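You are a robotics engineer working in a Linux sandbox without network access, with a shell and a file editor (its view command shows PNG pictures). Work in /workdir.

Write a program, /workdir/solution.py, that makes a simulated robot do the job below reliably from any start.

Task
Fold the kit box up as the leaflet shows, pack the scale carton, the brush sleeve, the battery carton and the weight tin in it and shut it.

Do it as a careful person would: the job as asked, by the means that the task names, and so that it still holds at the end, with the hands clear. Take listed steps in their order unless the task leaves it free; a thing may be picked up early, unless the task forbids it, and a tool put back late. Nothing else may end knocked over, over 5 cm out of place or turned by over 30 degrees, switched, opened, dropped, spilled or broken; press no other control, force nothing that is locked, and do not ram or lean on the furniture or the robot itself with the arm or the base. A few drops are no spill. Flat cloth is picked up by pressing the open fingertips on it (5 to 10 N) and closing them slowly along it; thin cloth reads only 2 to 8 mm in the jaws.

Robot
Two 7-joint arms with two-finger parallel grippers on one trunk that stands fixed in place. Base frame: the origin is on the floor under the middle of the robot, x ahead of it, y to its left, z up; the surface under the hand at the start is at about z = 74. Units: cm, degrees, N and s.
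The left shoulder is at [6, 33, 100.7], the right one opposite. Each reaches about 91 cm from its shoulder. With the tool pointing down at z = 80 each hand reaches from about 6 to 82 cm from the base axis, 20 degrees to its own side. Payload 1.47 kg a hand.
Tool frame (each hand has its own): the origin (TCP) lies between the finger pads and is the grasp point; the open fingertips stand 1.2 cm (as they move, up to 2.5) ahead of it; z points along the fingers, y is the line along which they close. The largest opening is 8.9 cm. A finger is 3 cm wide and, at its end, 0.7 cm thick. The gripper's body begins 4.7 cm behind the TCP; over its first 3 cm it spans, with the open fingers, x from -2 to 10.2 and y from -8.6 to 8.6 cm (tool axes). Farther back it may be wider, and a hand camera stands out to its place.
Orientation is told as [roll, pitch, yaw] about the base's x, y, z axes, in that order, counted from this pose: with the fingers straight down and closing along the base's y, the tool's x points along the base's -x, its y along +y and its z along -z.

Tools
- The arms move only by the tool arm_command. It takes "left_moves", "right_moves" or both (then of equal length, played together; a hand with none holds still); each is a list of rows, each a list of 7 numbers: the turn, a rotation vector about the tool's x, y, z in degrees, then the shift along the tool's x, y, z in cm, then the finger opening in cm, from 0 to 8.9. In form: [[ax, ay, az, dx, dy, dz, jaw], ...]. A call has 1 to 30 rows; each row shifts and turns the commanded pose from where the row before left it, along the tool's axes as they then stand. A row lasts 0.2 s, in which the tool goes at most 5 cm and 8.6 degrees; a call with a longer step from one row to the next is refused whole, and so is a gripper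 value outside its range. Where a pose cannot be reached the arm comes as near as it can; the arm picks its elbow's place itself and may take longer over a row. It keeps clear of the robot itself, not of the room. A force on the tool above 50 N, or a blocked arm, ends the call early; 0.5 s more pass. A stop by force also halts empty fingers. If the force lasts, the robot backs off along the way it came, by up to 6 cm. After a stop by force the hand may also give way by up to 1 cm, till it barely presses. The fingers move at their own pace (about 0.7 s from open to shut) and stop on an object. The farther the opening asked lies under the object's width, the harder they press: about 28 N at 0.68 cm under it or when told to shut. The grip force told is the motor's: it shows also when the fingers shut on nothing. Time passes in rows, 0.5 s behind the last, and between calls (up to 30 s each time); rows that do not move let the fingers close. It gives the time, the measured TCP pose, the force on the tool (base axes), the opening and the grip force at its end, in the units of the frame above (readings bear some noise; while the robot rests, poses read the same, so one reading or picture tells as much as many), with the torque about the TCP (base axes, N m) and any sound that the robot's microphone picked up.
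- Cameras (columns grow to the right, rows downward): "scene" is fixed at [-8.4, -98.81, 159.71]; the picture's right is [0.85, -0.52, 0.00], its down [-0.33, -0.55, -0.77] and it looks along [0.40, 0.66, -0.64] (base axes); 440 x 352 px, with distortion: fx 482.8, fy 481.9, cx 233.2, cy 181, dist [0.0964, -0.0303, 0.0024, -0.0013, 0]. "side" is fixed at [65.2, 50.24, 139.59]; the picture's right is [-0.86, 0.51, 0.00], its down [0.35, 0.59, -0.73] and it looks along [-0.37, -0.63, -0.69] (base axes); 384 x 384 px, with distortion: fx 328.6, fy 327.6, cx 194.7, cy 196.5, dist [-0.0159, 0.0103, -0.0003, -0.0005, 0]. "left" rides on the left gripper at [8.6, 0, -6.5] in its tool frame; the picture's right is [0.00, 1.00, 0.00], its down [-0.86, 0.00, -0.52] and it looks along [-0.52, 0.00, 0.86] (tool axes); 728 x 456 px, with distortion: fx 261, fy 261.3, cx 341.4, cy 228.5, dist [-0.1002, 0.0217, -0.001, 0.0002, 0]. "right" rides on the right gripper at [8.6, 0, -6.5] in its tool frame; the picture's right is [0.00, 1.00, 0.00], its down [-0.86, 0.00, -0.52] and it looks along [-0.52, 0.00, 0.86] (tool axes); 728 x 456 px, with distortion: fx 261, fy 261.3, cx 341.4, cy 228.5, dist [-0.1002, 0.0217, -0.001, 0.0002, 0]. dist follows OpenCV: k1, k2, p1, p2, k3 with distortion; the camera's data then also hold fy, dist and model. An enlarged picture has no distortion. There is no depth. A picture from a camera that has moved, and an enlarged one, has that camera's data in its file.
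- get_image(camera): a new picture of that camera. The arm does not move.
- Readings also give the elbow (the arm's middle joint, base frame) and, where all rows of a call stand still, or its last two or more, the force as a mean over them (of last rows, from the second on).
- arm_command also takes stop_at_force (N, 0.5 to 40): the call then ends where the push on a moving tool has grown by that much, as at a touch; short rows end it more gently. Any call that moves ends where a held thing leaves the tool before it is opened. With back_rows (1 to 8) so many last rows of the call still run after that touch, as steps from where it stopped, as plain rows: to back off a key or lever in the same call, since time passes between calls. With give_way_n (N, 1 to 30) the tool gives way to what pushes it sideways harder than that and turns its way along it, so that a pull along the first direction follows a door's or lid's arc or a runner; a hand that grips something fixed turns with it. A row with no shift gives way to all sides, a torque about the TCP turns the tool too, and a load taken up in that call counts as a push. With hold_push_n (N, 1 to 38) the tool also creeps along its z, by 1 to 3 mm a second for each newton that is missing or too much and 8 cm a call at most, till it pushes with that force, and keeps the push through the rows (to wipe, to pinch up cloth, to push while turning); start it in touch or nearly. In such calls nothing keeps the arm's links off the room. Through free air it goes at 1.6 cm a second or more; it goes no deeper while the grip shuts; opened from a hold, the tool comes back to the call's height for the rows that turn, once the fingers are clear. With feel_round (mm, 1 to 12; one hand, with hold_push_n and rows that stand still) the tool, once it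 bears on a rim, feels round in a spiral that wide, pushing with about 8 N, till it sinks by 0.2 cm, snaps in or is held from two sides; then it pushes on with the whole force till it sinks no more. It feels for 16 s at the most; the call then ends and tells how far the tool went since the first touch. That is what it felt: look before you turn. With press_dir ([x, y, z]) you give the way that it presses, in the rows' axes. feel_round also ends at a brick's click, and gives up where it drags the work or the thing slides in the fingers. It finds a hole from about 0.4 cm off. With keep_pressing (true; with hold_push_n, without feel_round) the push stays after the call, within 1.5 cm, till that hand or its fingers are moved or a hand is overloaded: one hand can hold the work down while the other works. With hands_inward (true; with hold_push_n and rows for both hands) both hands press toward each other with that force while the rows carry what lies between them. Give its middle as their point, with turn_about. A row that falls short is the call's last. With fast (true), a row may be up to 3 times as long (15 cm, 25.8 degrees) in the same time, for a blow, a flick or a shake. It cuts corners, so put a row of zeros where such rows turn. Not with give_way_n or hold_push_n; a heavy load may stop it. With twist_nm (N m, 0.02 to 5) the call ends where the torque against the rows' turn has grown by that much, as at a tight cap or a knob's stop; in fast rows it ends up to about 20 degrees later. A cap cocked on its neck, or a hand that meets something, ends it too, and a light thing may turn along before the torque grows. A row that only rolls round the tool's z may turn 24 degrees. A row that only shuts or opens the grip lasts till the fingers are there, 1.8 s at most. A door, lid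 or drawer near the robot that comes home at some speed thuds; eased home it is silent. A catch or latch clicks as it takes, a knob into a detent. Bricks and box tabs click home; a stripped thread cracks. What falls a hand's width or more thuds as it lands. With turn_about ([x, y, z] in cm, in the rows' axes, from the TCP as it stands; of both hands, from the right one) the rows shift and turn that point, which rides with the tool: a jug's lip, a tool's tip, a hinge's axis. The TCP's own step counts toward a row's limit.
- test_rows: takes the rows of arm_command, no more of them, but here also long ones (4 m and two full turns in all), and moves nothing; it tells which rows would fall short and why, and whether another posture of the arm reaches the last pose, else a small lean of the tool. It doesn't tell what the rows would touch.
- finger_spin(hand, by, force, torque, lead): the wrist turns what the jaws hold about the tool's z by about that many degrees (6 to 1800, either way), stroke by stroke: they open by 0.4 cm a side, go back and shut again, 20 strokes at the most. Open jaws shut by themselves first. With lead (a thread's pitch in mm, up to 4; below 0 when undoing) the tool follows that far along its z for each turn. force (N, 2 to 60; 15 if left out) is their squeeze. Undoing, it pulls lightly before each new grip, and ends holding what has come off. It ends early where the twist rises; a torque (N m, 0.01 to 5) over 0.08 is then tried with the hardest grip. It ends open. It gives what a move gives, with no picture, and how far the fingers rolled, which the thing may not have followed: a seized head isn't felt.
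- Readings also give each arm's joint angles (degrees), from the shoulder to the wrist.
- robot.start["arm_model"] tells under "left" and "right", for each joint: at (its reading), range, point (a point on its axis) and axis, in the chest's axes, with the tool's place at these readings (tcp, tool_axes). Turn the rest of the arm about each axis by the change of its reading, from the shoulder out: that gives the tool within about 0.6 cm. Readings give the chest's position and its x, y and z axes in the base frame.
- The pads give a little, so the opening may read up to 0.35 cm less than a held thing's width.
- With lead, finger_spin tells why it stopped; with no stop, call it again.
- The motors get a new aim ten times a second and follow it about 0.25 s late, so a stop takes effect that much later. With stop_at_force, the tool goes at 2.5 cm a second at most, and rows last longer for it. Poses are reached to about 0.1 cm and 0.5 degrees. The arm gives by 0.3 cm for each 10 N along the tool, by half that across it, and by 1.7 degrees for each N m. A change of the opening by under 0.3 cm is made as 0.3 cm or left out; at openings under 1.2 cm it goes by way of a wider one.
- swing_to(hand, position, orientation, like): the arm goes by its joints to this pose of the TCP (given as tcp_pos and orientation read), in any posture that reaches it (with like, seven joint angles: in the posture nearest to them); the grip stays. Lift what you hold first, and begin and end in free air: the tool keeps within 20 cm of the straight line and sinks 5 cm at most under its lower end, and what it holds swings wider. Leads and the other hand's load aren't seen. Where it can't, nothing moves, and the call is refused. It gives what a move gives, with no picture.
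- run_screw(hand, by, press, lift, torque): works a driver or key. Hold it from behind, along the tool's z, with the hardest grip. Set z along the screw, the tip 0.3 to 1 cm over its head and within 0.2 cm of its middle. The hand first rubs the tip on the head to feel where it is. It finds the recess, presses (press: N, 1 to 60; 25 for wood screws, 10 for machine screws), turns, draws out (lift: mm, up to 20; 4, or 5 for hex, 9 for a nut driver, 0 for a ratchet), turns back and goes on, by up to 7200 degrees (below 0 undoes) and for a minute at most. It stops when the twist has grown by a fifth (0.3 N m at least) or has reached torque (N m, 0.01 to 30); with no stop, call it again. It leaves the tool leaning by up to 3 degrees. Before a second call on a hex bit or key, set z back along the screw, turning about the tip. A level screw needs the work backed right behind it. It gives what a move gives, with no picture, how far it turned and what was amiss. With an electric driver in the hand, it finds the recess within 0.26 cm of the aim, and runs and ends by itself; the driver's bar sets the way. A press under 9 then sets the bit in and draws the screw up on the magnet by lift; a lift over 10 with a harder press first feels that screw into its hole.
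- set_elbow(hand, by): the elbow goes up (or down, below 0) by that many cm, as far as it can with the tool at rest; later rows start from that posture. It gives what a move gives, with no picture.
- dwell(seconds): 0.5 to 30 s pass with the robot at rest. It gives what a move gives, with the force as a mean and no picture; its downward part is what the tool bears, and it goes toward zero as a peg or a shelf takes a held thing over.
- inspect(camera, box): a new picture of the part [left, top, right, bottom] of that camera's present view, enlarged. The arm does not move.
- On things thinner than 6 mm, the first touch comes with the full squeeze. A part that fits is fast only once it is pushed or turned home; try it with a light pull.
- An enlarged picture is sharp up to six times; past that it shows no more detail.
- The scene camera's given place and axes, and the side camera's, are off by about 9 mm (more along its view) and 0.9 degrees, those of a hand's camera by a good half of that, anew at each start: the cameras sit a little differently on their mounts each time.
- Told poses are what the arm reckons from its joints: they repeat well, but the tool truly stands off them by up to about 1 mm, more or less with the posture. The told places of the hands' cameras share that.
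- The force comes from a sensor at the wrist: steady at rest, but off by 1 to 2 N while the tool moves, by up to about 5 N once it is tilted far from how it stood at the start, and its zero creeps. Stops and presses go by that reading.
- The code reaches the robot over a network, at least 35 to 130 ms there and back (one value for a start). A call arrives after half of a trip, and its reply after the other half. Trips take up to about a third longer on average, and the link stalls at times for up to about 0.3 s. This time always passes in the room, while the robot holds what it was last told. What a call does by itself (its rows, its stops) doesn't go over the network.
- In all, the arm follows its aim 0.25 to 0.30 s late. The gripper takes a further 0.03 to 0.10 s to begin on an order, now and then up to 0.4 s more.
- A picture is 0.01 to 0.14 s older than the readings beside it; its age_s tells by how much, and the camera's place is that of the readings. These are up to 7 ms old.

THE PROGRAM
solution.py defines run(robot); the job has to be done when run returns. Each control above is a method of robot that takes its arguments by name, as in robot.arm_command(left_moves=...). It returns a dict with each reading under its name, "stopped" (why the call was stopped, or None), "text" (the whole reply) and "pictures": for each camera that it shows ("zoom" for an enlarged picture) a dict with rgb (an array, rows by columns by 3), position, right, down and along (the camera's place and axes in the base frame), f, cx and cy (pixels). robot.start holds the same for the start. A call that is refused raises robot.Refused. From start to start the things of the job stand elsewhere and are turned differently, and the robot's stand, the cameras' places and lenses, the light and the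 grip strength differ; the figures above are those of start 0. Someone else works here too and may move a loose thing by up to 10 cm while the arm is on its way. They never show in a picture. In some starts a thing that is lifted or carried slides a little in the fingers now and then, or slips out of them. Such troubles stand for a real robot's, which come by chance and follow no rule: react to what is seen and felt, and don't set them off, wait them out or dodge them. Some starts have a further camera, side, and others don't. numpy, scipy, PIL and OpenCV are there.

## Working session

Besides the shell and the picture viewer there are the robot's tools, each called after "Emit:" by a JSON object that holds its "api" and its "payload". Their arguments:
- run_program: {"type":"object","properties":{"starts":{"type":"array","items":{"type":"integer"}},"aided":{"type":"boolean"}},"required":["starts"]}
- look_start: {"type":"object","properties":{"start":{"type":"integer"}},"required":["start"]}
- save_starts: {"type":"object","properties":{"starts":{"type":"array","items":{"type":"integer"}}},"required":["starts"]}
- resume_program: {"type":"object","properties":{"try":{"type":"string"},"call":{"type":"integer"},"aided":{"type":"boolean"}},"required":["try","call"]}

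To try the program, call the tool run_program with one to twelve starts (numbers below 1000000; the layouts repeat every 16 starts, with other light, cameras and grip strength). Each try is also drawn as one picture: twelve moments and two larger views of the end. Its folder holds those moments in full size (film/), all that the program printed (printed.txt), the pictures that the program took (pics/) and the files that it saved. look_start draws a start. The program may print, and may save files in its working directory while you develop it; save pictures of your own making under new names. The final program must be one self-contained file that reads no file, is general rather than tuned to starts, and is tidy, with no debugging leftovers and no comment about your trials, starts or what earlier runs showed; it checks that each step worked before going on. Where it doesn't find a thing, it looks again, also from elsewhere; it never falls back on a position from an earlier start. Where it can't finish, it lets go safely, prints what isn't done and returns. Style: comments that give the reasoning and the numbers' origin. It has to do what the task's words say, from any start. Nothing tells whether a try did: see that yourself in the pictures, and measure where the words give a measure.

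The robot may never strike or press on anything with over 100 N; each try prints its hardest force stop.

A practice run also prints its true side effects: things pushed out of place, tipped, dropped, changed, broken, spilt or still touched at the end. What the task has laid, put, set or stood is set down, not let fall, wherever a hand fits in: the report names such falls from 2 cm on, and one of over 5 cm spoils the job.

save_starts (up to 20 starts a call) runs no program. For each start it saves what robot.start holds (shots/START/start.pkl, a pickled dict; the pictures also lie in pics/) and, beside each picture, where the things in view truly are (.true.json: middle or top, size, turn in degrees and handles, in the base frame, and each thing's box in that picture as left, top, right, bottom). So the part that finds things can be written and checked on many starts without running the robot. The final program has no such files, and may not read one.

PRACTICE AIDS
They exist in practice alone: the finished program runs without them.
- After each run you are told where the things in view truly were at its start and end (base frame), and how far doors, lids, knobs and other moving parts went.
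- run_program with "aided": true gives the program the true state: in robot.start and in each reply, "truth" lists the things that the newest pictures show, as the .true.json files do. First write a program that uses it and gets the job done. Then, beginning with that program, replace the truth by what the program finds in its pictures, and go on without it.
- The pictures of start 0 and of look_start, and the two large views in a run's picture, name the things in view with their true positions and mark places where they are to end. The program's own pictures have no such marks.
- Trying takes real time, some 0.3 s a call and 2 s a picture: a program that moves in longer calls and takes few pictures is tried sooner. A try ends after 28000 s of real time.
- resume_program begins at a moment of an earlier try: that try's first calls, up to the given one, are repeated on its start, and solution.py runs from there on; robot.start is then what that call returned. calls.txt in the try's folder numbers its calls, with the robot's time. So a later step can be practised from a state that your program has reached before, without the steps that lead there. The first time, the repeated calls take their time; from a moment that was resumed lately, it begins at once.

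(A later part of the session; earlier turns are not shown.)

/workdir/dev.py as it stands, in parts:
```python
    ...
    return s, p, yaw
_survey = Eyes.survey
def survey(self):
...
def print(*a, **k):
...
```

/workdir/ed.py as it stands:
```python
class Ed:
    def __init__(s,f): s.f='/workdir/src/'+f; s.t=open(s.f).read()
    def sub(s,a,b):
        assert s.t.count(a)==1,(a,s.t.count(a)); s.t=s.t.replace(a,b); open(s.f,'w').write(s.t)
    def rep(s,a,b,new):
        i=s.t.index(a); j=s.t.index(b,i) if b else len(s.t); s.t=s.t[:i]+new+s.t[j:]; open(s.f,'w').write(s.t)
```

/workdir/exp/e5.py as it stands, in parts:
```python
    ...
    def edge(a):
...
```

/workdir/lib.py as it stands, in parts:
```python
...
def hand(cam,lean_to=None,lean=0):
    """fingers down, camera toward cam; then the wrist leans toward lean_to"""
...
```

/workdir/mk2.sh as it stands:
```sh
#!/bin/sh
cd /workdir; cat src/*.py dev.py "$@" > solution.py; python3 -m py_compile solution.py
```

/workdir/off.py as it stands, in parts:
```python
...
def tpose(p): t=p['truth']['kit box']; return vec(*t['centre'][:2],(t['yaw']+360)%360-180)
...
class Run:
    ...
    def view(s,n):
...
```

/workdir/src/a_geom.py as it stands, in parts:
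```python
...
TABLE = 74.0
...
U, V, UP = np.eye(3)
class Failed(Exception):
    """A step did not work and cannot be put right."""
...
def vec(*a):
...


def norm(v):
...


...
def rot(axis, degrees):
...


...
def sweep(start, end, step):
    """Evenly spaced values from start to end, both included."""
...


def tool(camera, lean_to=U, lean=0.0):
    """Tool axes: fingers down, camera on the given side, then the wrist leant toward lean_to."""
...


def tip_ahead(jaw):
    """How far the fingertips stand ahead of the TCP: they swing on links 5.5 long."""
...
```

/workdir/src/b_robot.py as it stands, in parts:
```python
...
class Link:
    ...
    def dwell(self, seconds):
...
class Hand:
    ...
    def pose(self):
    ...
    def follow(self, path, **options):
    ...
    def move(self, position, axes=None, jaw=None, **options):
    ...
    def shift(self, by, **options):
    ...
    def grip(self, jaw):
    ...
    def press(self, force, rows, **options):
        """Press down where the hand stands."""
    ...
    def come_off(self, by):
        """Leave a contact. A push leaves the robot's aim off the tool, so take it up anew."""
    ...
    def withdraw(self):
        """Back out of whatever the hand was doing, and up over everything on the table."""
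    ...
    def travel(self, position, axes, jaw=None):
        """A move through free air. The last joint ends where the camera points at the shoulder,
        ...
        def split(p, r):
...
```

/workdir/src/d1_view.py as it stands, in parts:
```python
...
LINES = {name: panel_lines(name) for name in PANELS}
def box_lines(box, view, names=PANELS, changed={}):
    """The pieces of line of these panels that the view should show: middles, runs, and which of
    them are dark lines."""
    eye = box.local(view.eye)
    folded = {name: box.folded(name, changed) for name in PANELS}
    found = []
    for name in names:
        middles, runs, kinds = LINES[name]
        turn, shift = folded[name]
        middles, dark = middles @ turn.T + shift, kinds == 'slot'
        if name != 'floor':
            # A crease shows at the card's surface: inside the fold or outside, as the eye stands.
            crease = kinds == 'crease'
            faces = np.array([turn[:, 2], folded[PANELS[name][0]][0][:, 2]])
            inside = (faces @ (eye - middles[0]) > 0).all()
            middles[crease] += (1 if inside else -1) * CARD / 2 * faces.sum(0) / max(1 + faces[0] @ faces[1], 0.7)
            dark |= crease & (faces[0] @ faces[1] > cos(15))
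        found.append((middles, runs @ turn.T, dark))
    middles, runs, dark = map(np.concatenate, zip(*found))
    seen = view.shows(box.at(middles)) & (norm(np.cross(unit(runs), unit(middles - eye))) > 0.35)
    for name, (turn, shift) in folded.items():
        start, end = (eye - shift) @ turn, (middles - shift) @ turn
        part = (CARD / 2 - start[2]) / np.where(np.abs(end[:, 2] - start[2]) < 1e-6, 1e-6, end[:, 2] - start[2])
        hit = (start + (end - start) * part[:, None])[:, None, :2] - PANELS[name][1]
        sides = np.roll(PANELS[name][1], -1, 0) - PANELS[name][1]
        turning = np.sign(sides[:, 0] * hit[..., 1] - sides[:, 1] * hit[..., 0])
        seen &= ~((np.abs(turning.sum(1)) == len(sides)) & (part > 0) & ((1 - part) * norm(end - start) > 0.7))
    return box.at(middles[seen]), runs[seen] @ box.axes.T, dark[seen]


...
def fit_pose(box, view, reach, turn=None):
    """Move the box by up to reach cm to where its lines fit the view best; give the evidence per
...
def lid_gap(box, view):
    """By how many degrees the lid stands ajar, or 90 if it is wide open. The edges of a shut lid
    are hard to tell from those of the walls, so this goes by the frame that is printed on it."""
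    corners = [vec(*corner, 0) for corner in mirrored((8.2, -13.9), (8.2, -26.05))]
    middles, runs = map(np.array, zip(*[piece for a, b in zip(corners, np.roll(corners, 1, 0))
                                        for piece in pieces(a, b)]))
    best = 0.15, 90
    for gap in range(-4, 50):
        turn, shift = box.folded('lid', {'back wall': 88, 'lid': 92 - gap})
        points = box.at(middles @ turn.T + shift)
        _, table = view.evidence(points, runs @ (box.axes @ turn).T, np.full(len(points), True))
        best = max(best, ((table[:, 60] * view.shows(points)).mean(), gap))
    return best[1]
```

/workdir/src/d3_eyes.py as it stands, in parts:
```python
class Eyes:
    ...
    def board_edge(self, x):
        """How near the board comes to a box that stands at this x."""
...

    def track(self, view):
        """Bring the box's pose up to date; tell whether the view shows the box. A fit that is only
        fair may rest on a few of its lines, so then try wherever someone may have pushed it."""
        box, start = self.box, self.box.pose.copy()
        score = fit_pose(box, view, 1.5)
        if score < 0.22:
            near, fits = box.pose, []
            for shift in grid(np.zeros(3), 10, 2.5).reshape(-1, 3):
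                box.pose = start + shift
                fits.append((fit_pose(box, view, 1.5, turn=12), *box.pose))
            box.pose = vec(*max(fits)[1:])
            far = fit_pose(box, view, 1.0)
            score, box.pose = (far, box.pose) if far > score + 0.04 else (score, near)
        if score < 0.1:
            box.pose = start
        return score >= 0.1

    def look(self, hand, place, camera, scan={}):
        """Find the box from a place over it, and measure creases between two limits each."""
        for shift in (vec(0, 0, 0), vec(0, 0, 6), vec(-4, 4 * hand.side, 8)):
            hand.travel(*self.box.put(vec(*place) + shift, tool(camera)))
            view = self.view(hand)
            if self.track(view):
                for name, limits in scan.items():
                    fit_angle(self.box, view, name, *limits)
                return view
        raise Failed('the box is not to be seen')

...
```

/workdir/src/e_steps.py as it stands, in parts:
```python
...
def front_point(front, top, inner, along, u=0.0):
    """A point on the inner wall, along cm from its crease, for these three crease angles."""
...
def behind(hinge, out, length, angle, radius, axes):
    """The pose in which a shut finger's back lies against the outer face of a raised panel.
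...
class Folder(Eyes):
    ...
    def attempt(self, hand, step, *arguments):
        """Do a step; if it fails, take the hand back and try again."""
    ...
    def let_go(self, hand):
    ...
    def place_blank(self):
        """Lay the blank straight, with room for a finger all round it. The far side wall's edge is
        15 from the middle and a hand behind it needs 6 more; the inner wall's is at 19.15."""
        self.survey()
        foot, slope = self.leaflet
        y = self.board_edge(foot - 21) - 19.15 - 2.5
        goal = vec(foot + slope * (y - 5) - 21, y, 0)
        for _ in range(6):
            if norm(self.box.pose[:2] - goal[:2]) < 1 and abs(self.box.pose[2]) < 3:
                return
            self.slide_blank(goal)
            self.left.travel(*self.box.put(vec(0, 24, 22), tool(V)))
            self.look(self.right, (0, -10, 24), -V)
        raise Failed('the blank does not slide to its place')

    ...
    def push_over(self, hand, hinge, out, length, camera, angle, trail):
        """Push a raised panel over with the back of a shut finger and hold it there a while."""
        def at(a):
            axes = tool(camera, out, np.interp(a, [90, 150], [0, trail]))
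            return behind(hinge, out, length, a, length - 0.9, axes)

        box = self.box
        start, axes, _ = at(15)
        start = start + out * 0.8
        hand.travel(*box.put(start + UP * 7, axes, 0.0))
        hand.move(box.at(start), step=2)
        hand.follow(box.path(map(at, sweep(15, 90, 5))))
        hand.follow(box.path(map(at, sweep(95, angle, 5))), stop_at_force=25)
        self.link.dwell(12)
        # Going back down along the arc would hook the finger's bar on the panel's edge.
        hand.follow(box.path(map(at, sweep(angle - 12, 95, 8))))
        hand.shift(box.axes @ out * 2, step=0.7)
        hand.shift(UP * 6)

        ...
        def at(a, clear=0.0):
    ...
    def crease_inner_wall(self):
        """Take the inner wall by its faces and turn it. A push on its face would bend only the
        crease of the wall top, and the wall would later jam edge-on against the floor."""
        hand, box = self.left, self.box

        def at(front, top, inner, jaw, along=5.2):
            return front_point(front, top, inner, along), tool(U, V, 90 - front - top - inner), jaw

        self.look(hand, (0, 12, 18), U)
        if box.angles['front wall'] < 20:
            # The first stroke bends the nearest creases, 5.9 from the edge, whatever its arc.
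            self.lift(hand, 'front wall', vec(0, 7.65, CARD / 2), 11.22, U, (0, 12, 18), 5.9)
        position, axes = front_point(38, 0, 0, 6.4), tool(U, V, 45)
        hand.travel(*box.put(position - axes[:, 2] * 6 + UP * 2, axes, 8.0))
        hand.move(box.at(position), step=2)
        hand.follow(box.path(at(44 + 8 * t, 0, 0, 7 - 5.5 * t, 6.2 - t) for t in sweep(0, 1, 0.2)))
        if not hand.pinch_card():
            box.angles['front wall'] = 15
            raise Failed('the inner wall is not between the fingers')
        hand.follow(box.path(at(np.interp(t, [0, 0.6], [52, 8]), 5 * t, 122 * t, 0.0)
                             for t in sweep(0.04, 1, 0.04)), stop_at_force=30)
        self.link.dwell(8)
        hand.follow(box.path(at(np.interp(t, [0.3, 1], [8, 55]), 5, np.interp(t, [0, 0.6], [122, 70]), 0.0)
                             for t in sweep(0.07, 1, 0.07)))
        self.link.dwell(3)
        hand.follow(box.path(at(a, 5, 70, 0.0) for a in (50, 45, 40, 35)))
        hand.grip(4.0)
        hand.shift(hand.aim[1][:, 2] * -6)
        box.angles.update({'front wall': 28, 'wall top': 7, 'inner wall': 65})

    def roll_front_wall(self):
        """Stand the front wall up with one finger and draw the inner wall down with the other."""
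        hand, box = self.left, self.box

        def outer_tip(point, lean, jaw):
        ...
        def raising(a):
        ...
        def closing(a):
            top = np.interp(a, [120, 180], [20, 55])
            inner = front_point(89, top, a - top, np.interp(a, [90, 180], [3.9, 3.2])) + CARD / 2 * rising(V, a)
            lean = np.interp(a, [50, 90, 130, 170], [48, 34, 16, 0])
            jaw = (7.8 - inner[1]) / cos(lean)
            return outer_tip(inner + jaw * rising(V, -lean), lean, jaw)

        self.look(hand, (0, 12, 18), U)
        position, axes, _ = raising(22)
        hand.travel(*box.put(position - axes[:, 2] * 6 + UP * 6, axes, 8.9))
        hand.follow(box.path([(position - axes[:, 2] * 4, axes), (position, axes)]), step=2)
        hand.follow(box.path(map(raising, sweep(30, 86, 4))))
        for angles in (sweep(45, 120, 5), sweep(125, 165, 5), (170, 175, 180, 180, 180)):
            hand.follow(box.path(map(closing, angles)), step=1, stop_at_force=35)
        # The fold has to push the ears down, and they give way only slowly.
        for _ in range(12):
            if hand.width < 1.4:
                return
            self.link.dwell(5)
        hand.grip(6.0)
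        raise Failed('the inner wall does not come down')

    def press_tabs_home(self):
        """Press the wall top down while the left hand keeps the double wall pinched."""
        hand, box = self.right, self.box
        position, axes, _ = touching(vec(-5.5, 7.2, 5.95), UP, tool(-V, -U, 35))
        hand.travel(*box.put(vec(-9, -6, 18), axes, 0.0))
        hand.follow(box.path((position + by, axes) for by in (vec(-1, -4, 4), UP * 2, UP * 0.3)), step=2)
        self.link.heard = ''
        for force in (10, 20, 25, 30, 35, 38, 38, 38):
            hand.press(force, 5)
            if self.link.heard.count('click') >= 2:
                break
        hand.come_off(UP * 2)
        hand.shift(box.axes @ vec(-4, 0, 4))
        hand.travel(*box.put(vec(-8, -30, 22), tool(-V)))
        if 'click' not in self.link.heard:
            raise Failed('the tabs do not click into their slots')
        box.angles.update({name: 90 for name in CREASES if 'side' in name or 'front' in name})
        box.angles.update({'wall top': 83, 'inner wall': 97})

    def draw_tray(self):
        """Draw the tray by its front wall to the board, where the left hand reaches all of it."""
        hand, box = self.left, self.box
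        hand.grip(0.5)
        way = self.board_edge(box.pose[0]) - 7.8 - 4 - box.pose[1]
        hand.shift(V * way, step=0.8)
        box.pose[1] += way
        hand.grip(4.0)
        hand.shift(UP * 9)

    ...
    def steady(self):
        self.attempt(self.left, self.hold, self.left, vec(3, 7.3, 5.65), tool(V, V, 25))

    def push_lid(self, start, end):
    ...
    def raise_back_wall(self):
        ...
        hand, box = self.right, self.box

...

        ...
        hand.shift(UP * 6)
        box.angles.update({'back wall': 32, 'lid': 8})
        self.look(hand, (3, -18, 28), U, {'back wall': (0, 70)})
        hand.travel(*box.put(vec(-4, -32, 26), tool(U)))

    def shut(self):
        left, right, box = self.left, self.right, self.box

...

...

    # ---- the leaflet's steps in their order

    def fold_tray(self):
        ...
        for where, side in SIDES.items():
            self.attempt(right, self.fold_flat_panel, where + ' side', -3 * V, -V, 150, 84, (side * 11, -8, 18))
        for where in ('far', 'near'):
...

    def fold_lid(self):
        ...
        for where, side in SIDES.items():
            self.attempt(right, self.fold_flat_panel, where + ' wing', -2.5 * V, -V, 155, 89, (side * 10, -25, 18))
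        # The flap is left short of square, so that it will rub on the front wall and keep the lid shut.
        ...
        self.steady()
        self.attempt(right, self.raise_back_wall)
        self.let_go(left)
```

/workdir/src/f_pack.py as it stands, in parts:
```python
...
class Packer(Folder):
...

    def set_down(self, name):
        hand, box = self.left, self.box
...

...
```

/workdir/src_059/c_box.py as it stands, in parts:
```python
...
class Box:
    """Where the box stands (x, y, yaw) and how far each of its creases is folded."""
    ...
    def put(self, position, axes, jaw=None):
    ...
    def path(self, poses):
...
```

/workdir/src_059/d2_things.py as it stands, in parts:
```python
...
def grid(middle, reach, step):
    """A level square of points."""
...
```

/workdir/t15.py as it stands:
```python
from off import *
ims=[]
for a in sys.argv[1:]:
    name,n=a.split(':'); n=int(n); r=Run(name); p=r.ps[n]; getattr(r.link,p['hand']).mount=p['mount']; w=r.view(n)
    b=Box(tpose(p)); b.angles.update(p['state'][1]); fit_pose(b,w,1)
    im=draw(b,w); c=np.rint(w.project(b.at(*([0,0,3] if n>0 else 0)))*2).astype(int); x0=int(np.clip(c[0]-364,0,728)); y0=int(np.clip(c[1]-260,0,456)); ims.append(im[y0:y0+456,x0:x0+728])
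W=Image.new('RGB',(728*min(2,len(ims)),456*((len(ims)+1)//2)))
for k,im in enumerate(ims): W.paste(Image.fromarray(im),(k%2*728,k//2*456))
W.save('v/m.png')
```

```bash
cd /workdir; cp -r src src_060; python3 - <<'E'
from ed import Ed
Ed('d1_view.py').sub("best = 0.15, 90\n","best = 0.2, 90      # the frame gives about 0.45\n")
e=Ed('e_steps.py')
e.sub("""        y = self.board_edge(foot - 21) - 19.15 - 2.5
        goal = vec(foot + slope * (y - 5) - 21, y, 0)
""","""        y = self.board_edge(foot - 21) - 19.15 - 2.5
        foot += slope * (y - 5)
        goal = vec(np.clip(49, foot - 23, foot - 21), y, 0)     # nearer suits the arms better
""")
e.sub("""        def at(a):
            axes = tool(camera, out, np.interp(a, [90, 150], [0, trail]))
            return behind(hinge, out, length, a, length - 0.9, axes)
""","""        def at(a, overlap=0.9):
            axes = tool(camera, out, np.interp(a, [90, 150], [0, trail]))
            return behind(hinge, out, length, a, length - overlap, axes)
""")
e.sub("""        # Going back down along the arc would hook the finger's bar on the panel's edge.
        hand.follow(box.path(map(at, sweep(angle - 12, 95, 8))))
""","""        # On the way back the finger lies lower, or the panel's edge would catch under its bar.
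        hand.follow(box.path(at(a, 1.7) for a in sweep(angle - 18, 95, 8)))
""")
e.sub("""            return front_point(front, top, inner, along), tool(U, V, 90 - front - top - inner), jaw
""","""            # Working off the middle and leaning toward the robot keeps the wrist within reach.
            axes = tool(U, V, 90 - front - top - inner) @ rot(V, 8)
            return front_point(front, top, inner, along, -2.5), axes, jaw
""")
e.sub("""        position, axes = front_point(38, 0, 0, 6.4), tool(U, V, 45)
""","""        position, axes = at(38, 0, 0, 8.0, 6.4)[0], at(45, 0, 0, 8.0)[1]
""")
e.rep("""        position, axes, _ = raising(22)
""","    def press_tabs_home","""        position, axes, _ = raising(22)
        entry = position + V * 2.3 * (box.angles['front wall'] < 35)    # round the fold, if it is low
        hand.travel(*box.put(entry - axes[:, 2] * 6 + UP * 6, axes, 8.9))
        hand.follow(box.path((p, axes) for p in (entry - axes[:, 2] * 4, entry, position)), step=1.5)
        hand.follow(box.path(map(raising, sweep(30, 86, 4))))
        hand.follow(box.path(map(closing, sweep(45, 120, 5))), step=1, stop_at_force=35)
        for _ in range(3):
            for angles in (sweep(125, 165, 5), (170, 175, 180, 180, 180)):
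                hand.follow(box.path(map(closing, angles)), step=1, stop_at_force=35)
            # The fold has to push the ears down, and they give way only slowly.
            for _ in range(4):
                if hand.width < 1.4:
                    return
                self.link.dwell(5)
            hand.follow(box.path(map(closing, sweep(150, 110, 10))), may_stop=True)
        hand.grip(6.0)
        box.angles.update({'front wall': 43, 'wall top': 12, 'inner wall': 75})
        raise Failed('the inner wall does not come down')

""")
e.sub("""        \"\"\"Draw the tray by its front wall to the board, where the left hand reaches all of it.\"\"\"
""","""        \"\"\"Draw the tray by its front wall to the board, where the left hand reaches all of it.
        Then, with the pinch gone, the wall top can be pressed quite flat.\"\"\"
""")
e.sub("""        hand.grip(4.0)
        hand.shift(UP * 9)

""","""        hand.grip(4.0)
        hand.shift(UP * (TABLE + 6.6 + tip_ahead(0) - hand.aim[0][2]))
        hand.grip(0.0)
        hand.press(30, 12)
        self.let_go(hand)
        box.angles.update({'wall top': 90, 'inner wall': 90})

""")
e.sub("""        self.attempt(self.left, self.hold, self.left, vec(3, 7.3, 5.65), tool(V, V, 25))
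""","""        \"\"\"Pin the tray by its front wall, out of the lid's way. The fingers' flat end lies on the
        wall's outer edge, and its lower corner hangs outside, so the wall cannot slip from under it.\"\"\"
        self.attempt(self.left, self.hold, self.left, vec(3, 9.0, 5.3), tool(V, V, 20))
""")
e.sub("""        box.angles.update({'back wall': 32, 'lid': 8})
        self.look(hand, (3, -18, 28), U, {'back wall': (0, 70)})
        hand.travel(*box.put(vec(-4, -32, 26), tool(U)))
""","""        box.angles.update({'back wall': 32, 'lid': 2})
        self.look(hand, (3, -18, 28), U, {'back wall': (0, 70)})
        if box.angles['back wall'] < 18:
            raise Failed('the back wall does not stay up')
""")
e.sub("""        self.attempt(right, self.raise_back_wall)
""","""        self.attempt(right, self.raise_back_wall)
        right.travel(*box.put(vec(-4, -32, 26), tool(U)))
""")
e.rep("    def shut(self):","    # ---- the leaflet's steps","""    def swing_lid(self, wide_open):
        \"\"\"The right hand swings the lid over. The left one holds the tray till the lid bears down
        on it, and then tucks the flap in behind the front wall.\"\"\"
        left, right, box = self.left, self.right, self.box

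        def swing(start, end):
            if right.follow(box.path(map(behind_lid, sweep(start + 2, end, 2))), stop_at_force=15):
                raise Failed('the lid is blocked')

        def tucking(v, z=6.15):
            axes = tool(V, V, 10)
            return box.put(vec(3, v, z) - axes @ vec(-1.6, 0, tip_ahead(0)), axes, 0.0)

        if wide_open:
            self.steady()
            self.look(right, (0, -18, 28), U)
            self.push_lid(12, 100)
            swing(100, 124)
            left.press(1, 3)
            left.come_off(UP * 0.8)
            left.move(*tucking(11), step=1)
        else:
            left.travel(*tucking(13, 14))
            left.move(*tucking(11), step=2)
            self.push_lid(100, 124)
        swing(124, 156)
        left.move(*tucking(5.8), step=0.4)
        swing(156, 168)
        left.move(*tucking(10), step=1)
        left.move(*tucking(16, 14))
        swing(168, 180)
        self.link.dwell(10)
        right.shift(UP * 2, step=0.1)
        box.angles.update({'back wall': 88, 'lid': 92, 'flap': 88})

    def shut(self):
        left, right, box = self.left, self.right, self.box
        gap = 90
        for _ in range(4):
            try:
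                self.swing_lid(gap == 90)
            except Failed as error:
                print('Trying again:', error)
                left.withdraw()
                box.angles.update({'back wall': 50, 'lid': 34})     # as far as they spring back
            right.withdraw()
            right.travel(*box.put(vec(-4, -32, 26), tool(U)))
            left.grip(8.9)
            gap = lid_gap(box, self.look(left, (0, 11, 16), V))
            if gap <= 3:
                return
        raise Failed('the lid does not stay shut')

""")
e.sub("(side * 11, -8, 18)","(side * 3, -8, 18)")
e.sub("(side * 10, -25, 18)","(side * 3, -25, 18)")
E
sed -i 's/^_survey = Eyes.survey/_lid_gap = lid_gap\ndef lid_gap(box, w):\n    g = _lid_gap(box, w); say(f"  gap {g}"); return g\n_survey = Eyes.survey/' dev.py
./mk2.sh; grep -n "swing_lid\|shut:" runs/060_start23/log.txt | cut -d: -f2- | sed 's/:[0-9]* / /; s/  */ /g' | cut -c1-150 | head -30
```

```text
567 t1079 shut R(-3.4 -2.5 17.2) F(-0 -0 2) w0.0 lid=33
568 t1080 shut L(2.5 7.2 8.4) F(2 -2 4) w0.0 wt=93 lid=32 box=46.9,-3.1,0 scale=43.1,-3.6,75.3,-90,0 brush=48.9,-3.2,75.1,-90,0 battery=52.9,-6.4,75.1
569 t1081 shut L(2.1 7.2 8.5) F(-0 -1 -0) w0.0
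570 t1083 shut L(3.0 13.1 8.4) F(-0 -1 -0) w0.0
571 t1087 shut R(-3.3 0.9 11.8) F(0 -0 1) w0.0 lid=66
572 t1090 shut L(3.0 7.9 8.3) F(-0 1 -0) w0.0 lid=65 flap=111
573 t1092 shut R(-3.2 1.2 9.9) F(-1 -2 5) w0.0 lid=78 flap=112 box=47,-3.2,-1 scale=43.2,-3.7,75.3,-91,0 brush=48.9,-3.3,75.1,-91,0 battery=52.9,-6.6,
574 t1093 shut L(3.1 12.1 8.3) F(-1 -1 -0) w0.0 lid=79 flap=97
575 t1095 shut L(3.1 18.1 16.3) F(-0 -1 -1) w0.0 bw=90 nbe=90
576 t1096 shut R(-3.3 1.6 7.6) F(0 0 2) w0.0 lid=92 flap=88
577 t1107 shut dwell
578 t1112 shut R(-3.3 1.6 9.6) F(0 0 1) w0.0 bw=88 lid=93 flap=87
579 t1113 shut R(-3.3 1.6 19.5) F(0 0 0) w0.0
580 t1116 shut R(-3.9 -32.0 26.0) F(0 1 0) w0.0
581 t1116 shut R(-3.9 -32.0 26.0) F(0 1 0) w0.0
582 t1118 shut L(3.1 18.1 16.4) F(-0 -1 -0) w8.89
```

Emit:
{"api": "run_program", "payload": {"starts": [17], "aided": true}}

```text
start 17: the program ran to its end; ended at 1105 s after 586 calls; force stops 0; side effects: none; picture: runs/061_start17/film.png
truly, at the start (base frame, cm): kit box middle [48.1, -22.7, 74.1], turned 176.0 degrees; scale carton middle [57.7, 12.7, 75.9], turned -89.0 degrees; kit box inside top [48.1, -22.8, 74.3], turned 176.0 degrees; brush sleeve middle [49.7, 12.6, 75.7], turned -89.0 degrees; battery carton middle [43.7, 13.6, 75.7], turned -89.0 degrees; weight tin middle [37.2, 11.5, 75.8], turned -89.0 degrees; goods board middle [47.7, 12.6, 74.4], turned -89.0 degrees; kit box right side middle [35.8, -21.9, 74.1], turned to 0.0 degrees (shut 90.0, open 0.0); kit box right front ear middle [36.5, -11.7, 74.1], turned to -0.0 degrees (shut 90.0, open 0.0); kit box right back ear middle [35.2, -32.1, 74.1], turned to 0.0 degrees (shut 90.0, open 0.0); kit box front wall middle [48.8, -12.4, 74.1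], turned to -0.0 degrees (shut 90.0, open 0.0); kit box back wall middle [47.5, -33.0, 74.1], turned to -0.0 degrees (shut 90.0, open 0.0); kit box wall top middle [48.9, -9.4, 74.1], turned to -0.0 degrees (shut 90.0, open 0.0); kit box inner wall middle [49.1, -6.5, 74.1], turned to 0.0 degrees (shut 90.0, open 0.0); kit box left side middle [60.4, -23.4, 74.1], turned to 0.0 degrees (shut 90.0, open 0.0); kit box right lid wing middle [35.6, -42.4, 74.1], turned to 0.0 degrees (shut 90.0, open 0.0)
truly, at the end (base frame, cm): kit box middle [45.8, -8.1, 74.1], turned 179.0 degrees; scale carton middle [41.8, -8.4, 75.3], turned -91.0 degrees; kit box inside top [45.8, -8.3, 74.3], turned 179.0 degrees; brush sleeve middle [47.7, -8.4, 75.1], turned -90.0 degrees; battery carton middle [51.6, -11.4, 75.1], turned 180.0 degrees; weight tin middle [51.5, -6.4, 75.2], turned -179.0 degrees; kit box right back ear middle [39.0, -15.4, 76.8], turned to 89.6 degrees (shut 90.0, open 0.0); kit box back wall middle [45.7, -15.8, 76.8], turned to 89.6 degrees (shut 90.0, open 0.0); kit box lid middle [45.8, -8.6, 79.3], turned to 91.9 degrees (shut 90.0, open 0.0); kit box left back ear middle [52.4, -15.5, 76.8], turned to 89.6 degrees (shut 90.0, open 0.0); kit box right lid wing middle [36.6, -8.2, 77.2], turned to 90.1 degrees (shut 90.0, open 0.0); kit box right side middle [36.1, -8.0, 76.8], turned to 89.4 degrees (shut 90.0, open 0.0); goods board middle [47.7, 12.6, 74.4], turned -89.0 degrees; kit box left lid wing middle [55.0, -8.5, 77.2], turned to 89.0 degrees (shut 90.0, open 0.0); kit box wall top middle [45.9, -0.8, 79.5], turned to 82.9 degrees (shut 90.0, open 0.0); kit box left side middle [55.5, -8.2, 76.8], turned to 89.4 degrees (shut 90.0, open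 0.0)
truly, parts that move: kit box right side turns from 90 (shut) to 0 (open) degrees: 0 at the start, 0 to 145.2 on the way, 89.4 at the end; kit box right front ear turns from 90 (shut) to 0 (open) degrees: -0 at the start, -25 to 140.6 on the way, 89.6 at the end; kit box right back ear turns from 90 (shut) to 0 (open) degrees: 0 at the start, -24.9 to 146.4 on the way, 89.6 at the end; kit box front wall turns from 90 (shut) to 0 (open) degrees: -0 at the start, -0 to 90.5 on the way, 89.5 at the end; kit box back wall turns from 90 (shut) to 0 (open) degrees: -0 at the start, -1.2 to 90.1 on the way, 89.6 at the end; kit box wall top turns from 90 (shut) to 0 (open) degrees: -0 at the start, -0 to 83.2 on the way, 82.9 at the end; kit box inner wall turns from 90 (shut) to 0 (open) degrees: 0 at the start, -4.1 to 123.2 on the way, 96.2 at the end; kit box left side turns from 90 (shut) to 0 (open) degrees: 0 at the start, 0 to 140.7 on the way, 89.4 at the end
The box is folded, packed and shut.
```

```bash
cd /workdir; cat > rep.py <<'E'
import sys,re,glob
# rep.py RUN...: short report of notable events
for a in sys.argv[1:]:
  for d in sorted(glob.glob(f'runs/{a}*')):
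    L=open(d+'/log.txt').read().splitlines(); print('==',d); sees=[]; th=[]; an=[]; n=0; fmax=(0,)
    for l in L:
        m=re.match(r'(\d+) t\d+ (\w*)',l)
        if m:
            n=int(m.group(1)); fn=m.group(2)
            for F in re.findall(r'F\((\S+) (\S+) (\S+)\)',l):
                f=sum(float(x)**2 for x in F)**.5
                if f>fmax[0]: fmax=(round(f),n,fn)
            if 'STOP' in l and not ('touch' in l and fn=='set_down') or 'SHORT' in l: print(' ',re.sub(r':\d+','',l).replace('  ',' ')[:190])
        elif 'PRINT' in l or 'gap' in l or 'survey' in l: print(' ',n,l.strip()[:150])
        elif l.startswith('  see'):
            w=l.split(); sees.append(float(w[2]))
            if 'LOST' in l or 'JUMP' in l and n>50 or w[3]=='err' and max(abs(float(x))*k for x,k in zip(w[4].split(','),(1,1,.3)))>0.45: print(' ',l.strip())
        elif l.startswith('  angle'):
            w=l.split(); an.append(''.join(x[0] for x in w[1:-4])+w[-4]+('' if w[-1]=='None' else '/%.0f'%float(w[-1])))
        elif l.startswith('  thing') and 'board' not in l: w=l.split(); th.append(w[1][:2]+w[3])
    print('  see min',sorted(sees)[:4],'Fmax',fmax); print('  ',' '.join(an)); print('  ',' '.join(th))
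E
python3 rep.py 061; grep "draw_tray\|let_go\|roll_front\|crease_inner" runs/061_start17/log.txt | sed 's/:[0-9]* / /; s/  */ /g' | cut -c1-150 | tail -42 | head -40 | grep "=\|draw"
```

```text
== runs/061_start17
  33 survey 48.1,-22.7,-3.5 leaflet [np.float64(65.0), np.float64(0.0)] mounts -0.0,-0.0,0.8,-0.0,0.6,-0.8 0.0,-0.0,0.1,0.1,0.4,-0.2
  579 gap -2
  579 PRINT The box is folded, packed and shut.
  see min [0.12, 0.13, 0.15, 0.15] Fmax (39, 279, 'hold')
   ns85/86 fs83/84 fs82/80 fbe86/85 ns84/84 nbe85/87 fs80/82 ffe80/80 ns86/85 nfe84/83 nw86/90 fw88/89 f71/72 bw34/-0
   sc-0.46 sc0.77 sc0.82 sc0.78 sc0.67 br-0.24 br0.87 br0.70 br0.64 br0.83 ba0.02 ba0.76 ba0.59 ba0.71 ba0.63 we-0.06 we0.86 we0.70 we0.88 we0.98
162 t307 let_go L(-0.5 5.0 3.1) F(1 -1 4) w0.0 box=44.7,-17.9,1
230 t459 crease_inner_wall L(-2.5 17.4 7.8) F(-0 0 1) w8.01 nbe=86
231 t462 crease_inner_wall L(-2.5 14.5 9.0) F(-1 1 0) w1.48 fw=43 wt=12 iw=2
232 t463 crease_inner_wall L(-2.5 14.6 9.0) F(-0 3 0) w0.31 fw=51 wt=6 iw=-4
233 t468 crease_inner_wall L(-2.4 9.8 5.1) F(-3 -1 4) w0.29 fw=9 wt=23 iw=102 box=44.9,-18,1
234 t477 crease_inner_wall dwell L(-2.4 9.8 5.1) F(-2 -1 3) w0.31 R(0.1 -6.1 2.4) F(-1 -1 33) w0.0 wt=22 iw=104
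235 t481 crease_inner_wall L(-2.4 7.8 9.1) F(-2 0 -2) w0.29 fw=53 wt=12 iw=64 ffe=81 box=45,-18,1
236 t484 crease_inner_wall dwell R(0.1 -6.1 2.4) F(-1 -0 36) w0.0 fw=54 iw=63
237 t486 crease_inner_wall L(-2.5 10.8 8.5) F(-1 -1 0) w0.31 fw=34 iw=64 ffe=80
238 t488 crease_inner_wall L(-2.4 10.7 8.5) F(-0 -0 0) w4.0 fw=27 wt=11 iw=61
245 t498 roll_front_wall L(3.2 9.4 5.6) F(0 0 1) w8.89 fw=28
246 t502 roll_front_wall L(3.3 5.7 7.2) F(-1 5 1) w8.89 fw=84 nside=83 nfe=88 fside=79 ffe=88 box=45,-18.1,1
247 t507 roll_front_wall L(3.5 6.5 6.7) F(-2 1 10) w4.08 fw=89 wt=12 iw=96 nside=82 nfe=90 fside=80 ffe=90 box=45.1,-18.3,-1
248 t510 roll_front_wall L(3.5 6.0 6.5) F(-0 -7 15) w3.25 wt=19 iw=109 nside=83 fside=83
249 t512 roll_front_wall L(3.5 6.3 6.4) F(0 -8 15) w2.6 fw=90 wt=24 iw=115 nside=84 fside=84
250 t518 roll_front_wall dwell L(3.5 6.9 5.6) F(1 -3 6) w1.27 R(0.1 -6.3 2.4) F(1 -4 35) w0.0 wt=48 iw=123 nside=87 fside=87
251 t519 let_go R(-0.7 -6.0 2.4) F(1 -2 2) w0.0 wt=52 iw=122 box=45.1,-18.3,0
252 t520 let_go R(-0.8 -5.9 4.3) F(0 -1 0) w0.0 wt=54 nside=88 fside=88 box=45.2,-18.3,0
253 t521 let_go R(-0.9 -6.0 15.3) F(-0 -1 -0) w0.0 wt=56 iw=121
264 t541 draw_tray L(3.5 7.3 5.2) F(-1 -1 3) w0.96
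265 t544 draw_tray L(3.6 17.4 5.2) F(-0 -2 4) w0.96 box=45.3,-8.1,1
266 t546 draw_tray L(3.5 7.3 5.2) F(0 -0 0) w3.95 wt=79 box=45.3,-8,1
267 t547 draw_tray L(3.4 7.4 8.9) F(-0 0 0) w3.95
268 t548 draw_tray L(3.4 7.4 9.0) F(-0 -0 0) w0.0
269 t551 draw_tray L(3.6 7.0 8.2) F(-9 4 29) w0.0 wt=83 iw=96 box=45.5,-8.1,1
270 t553 let_go L(3.5 7.3 8.3) F(0 -1 2) w0.0 box=45.4,-8,1
400 t794 let_go L(-0.4 -15.6 2.4) F(2 -3 9) w0.0 box=45.3,-7.9,1
401 t795 let_go L(-0.7 -15.3 3.6) F(0 0 1) w0.0 box=45.3,-7.8,1
437 t870 let_go L(2.2 8.9 7.7) F(1 1 5) w0.0 flap=72 box=45.4,-8,1
```

```bash
cd /workdir; grep -B1 "  see .* 0\.1[0-6] " runs/061_start17/log.txt | grep -v "^--" | cut -c1-60; python3 t15.py $(grep "  see .* 0\.1[0-5] " runs/061_start17/log.txt | awk '{print "061_start17:"$2}' | head -4)
```

```text
434 t865 view:674 get_image
  see 434 0.12 err -0.0,-0.0,-0.6
442 t875 view:674 get_image
  see 442 0.16 err 0.0,-0.1,0.1
457 t895 view:674 get_image
  see 457 0.15 err -0.1,0.1,0.1
465 t906 view:674 get_image
  see 465 0.15 err 0.0,-0.1,0.1
468 t909 view:674 get_image
  see 468 0.15 err 0.0,-0.2,0.1
494 t943 view:674 get_image
  see 494 0.16 err 0.0,-0.2,0.3
520 t980 view:674 get_image
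  see 520 0.16 err 0.0,-0.1,0.2
546 t1019 view:674 get_image
  see 546 0.15 err 0.0,-0.1,0.0
554 t1035 view:674 get_image
  see 554 0.13 err -0.1,0.0,0.5
579 t1094 view:674 get_image
  see 579 0.16 err 0.1,0.1,0.2
```

View /workdir/v/m.png

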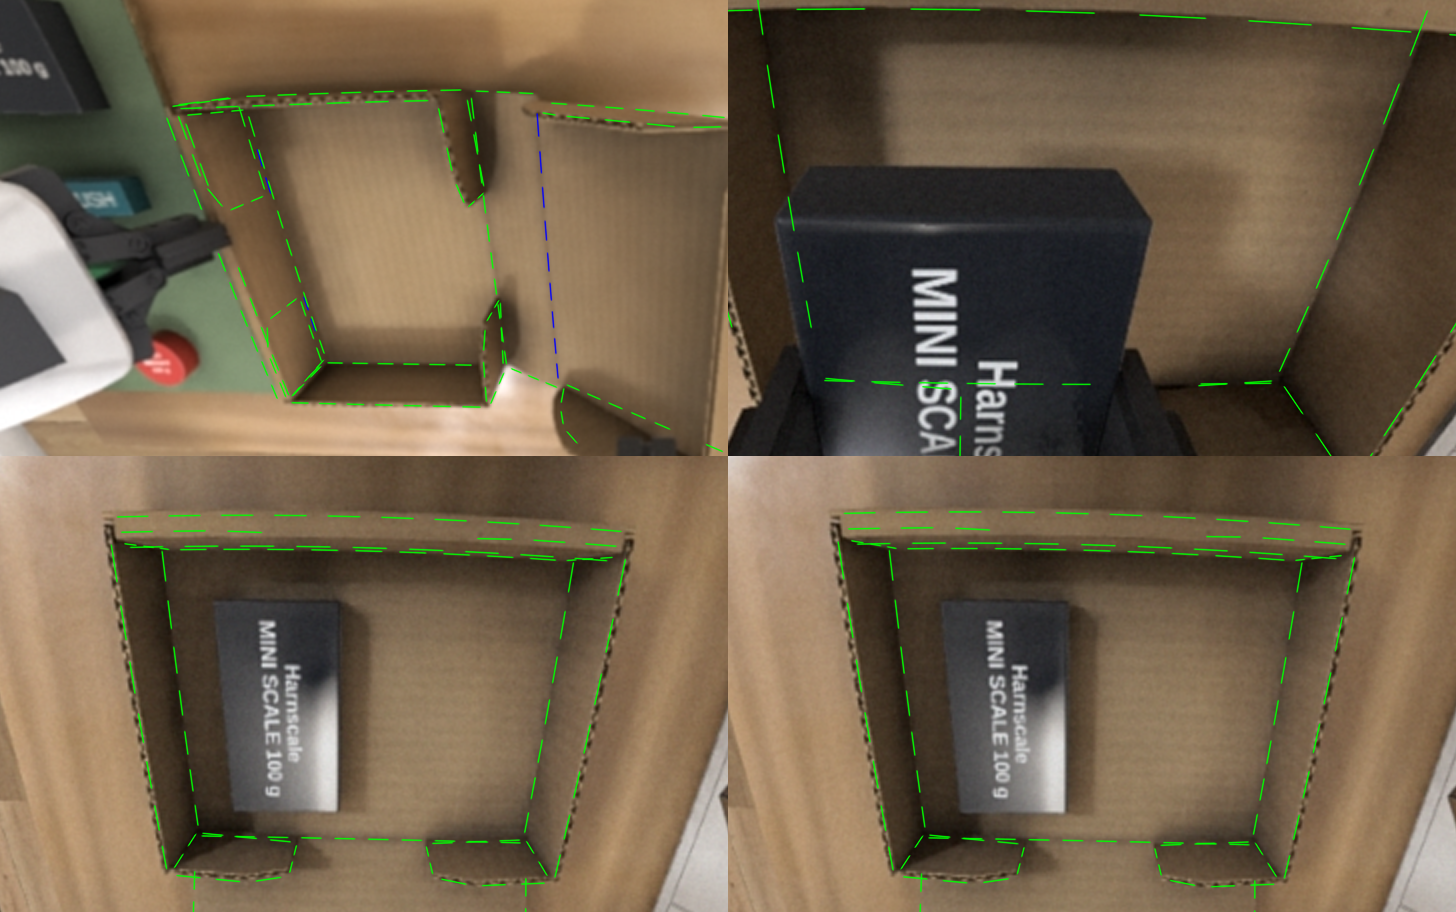

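```bash
cd /workdir; python3 - <<'E'
from ed import Ed
e=Ed('d1_view.py')
e.sub("""    for name in names:
        middles, runs, kinds = LINES[name]
""","""    for name in names:
        if 'front ear' in name and box.angles['wall top'] > 60:
            continue    # it is inside the double wall
        middles, runs, kinds = LINES[name]
""")
e=Ed('e_steps.py')
e.sub("hand.press(30, 12)","hand.press(38, 20)")
e.sub("front_point(front, top, inner, along, -2.5)","front_point(front, top, inner, along, -1)")
e.sub("at(np.interp(t, [0, 0.6], [52, 8]), 5 * t, 122 * t, 0.0)","at(np.interp(t, [0, 0.6], [52, 1]), 5 * t, 130 * t, 0.0)")
e.sub("at(np.interp(t, [0.3, 1], [8, 55]), 5, np.interp(t, [0, 0.6], [122, 70]), 0.0)","at(np.interp(t, [0.3, 1], [1, 55]), 5, np.interp(t, [0, 0.6], [130, 72]), 0.0)")
e.sub("at(a, 5, 70, 0.0) for a in (50, 45, 40, 35)","at(a, 5, 72, 0.0) for a in (50, 45, 40, 35)")
E
cat > t18.py <<'E'
from off import *
from multiprocessing import Pool
def f(a):
    name,n=a; r=R[name]; p=r.ps[n]; getattr(r.link,p['hand']).mount=p['mount']; w=r.view(n)
    b=Box(tpose(p)); b.angles.update(p['state'][1]); s=fit_pose(b,w,1); t=b.pose.copy(); fits=[]
    for shift in grid(np.zeros(3), 10, 2.5).reshape(-1, 3):
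        b.pose=t+shift+(0.7,-0.9,0); sc=fit_pose(b,w,1.5,turn=12)
        if norm((b.pose-t)*(1,1,.15))>1.5: fits.append((sc,*(b.pose-t)))
    m=max(fits); return name[-2:],n,p['tag'],s,m[0],np.median([x[0] for x in fits]),np.round(m[1:],1)
R={n:Run(n) for n in sys.argv[1:]}
jobs=[(n,k) for n in R for k,p in R[n].ps.items() if p['state'] and p['state'][1]['inner wall']>50 and ('look' in p['tag'] or 'set_down' in p['tag'])]
t0=time.time(); out=Pool(4).map(f,jobs); print(time.time()-t0,len(jobs))
for o in sorted(out,key=lambda o:o[3]-o[4])[:14]: print(*o[:3],'%.2f %.2f %.2f'%o[3:6],o[6])
print(np.sort([o[3] for o in out])[:10])
E
nproc; OMP_NUM_THREADS=1 python3 t18.py 061_start17 060_start23
```

```text
2
40.171302318573 65
23 585 look shut 0.16 0.14 0.06 [-3.2 -1.4 -0.7]
17 457 set_down pack 0.16 0.13 0.06 [-0.2  7.7  2.2]
17 554 look swing_lid 0.14 0.10 0.04 [-0.1  5.7  0. ]
17 546 look hold 0.16 0.11 0.05 [ 0.   5.2 -0.2]
23 380 look lift 0.21 0.16 0.06 [ 6.8 -0.   0.7]
17 579 look shut 0.16 0.11 0.05 [-7.8  0.1  0. ]
17 483 set_down pack 0.23 0.17 0.07 [3.8 0.1 0.2]
17 334 look lift 0.20 0.14 0.06 [ 9.6  0.1 -1.3]
17 520 look find_good 0.17 0.11 0.05 [2.2 0.  0. ]
17 465 look find_good 0.16 0.10 0.05 [-0.1  5.8  1. ]
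17 517 look find_good 0.18 0.12 0.05 [2.2 0.1 0.6]
17 434 look raise_back_wall 0.13 0.07 0.03 [-0.1  5.4 -0.3]
17 468 look find_good 0.16 0.10 0.05 [-0.2  5.6  1.3]
17 491 look find_good 0.18 0.11 0.05 [2.2 0.  0.1]
[0.13 0.14 0.14 0.15 0.16 0.16 0.16 0.16 0.16 0.16]
```

```bash
cd /workdir; python3 - <<'E'
from ed import Ed
e=Ed('d3_eyes.py')
e.rep("    def track(self, view):","    def look(self",'''    def track(self, view):
        """Bring the box's pose up to date; tell whether the view shows the box. A fit at the old
        place may rest on a few parallel lines, so also try wherever someone may have pushed it."""
        box, start, fits = self.box, self.box.pose.copy(), []
        for shift in grid(np.zeros(3), 10, 2.5).reshape(-1, 3):
            box.pose = start + shift
            fits.append((fit_pose(box, view, 1.5, turn=12), *box.pose))
        box.pose = vec(*max(fits)[1:])
        far = fit_pose(box, view, 1.0) / 1.15, *box.pose
        box.pose = start
        score, *pose = max(far, (fit_pose(box, view, 1.5), *box.pose))
        seen = score > 0.08     # chance gives 0.05, the box 0.13 to 0.35
        box.pose = vec(*pose) if seen else start
        return seen

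''')
E
./mk2.sh
```

```text
(no output)
```

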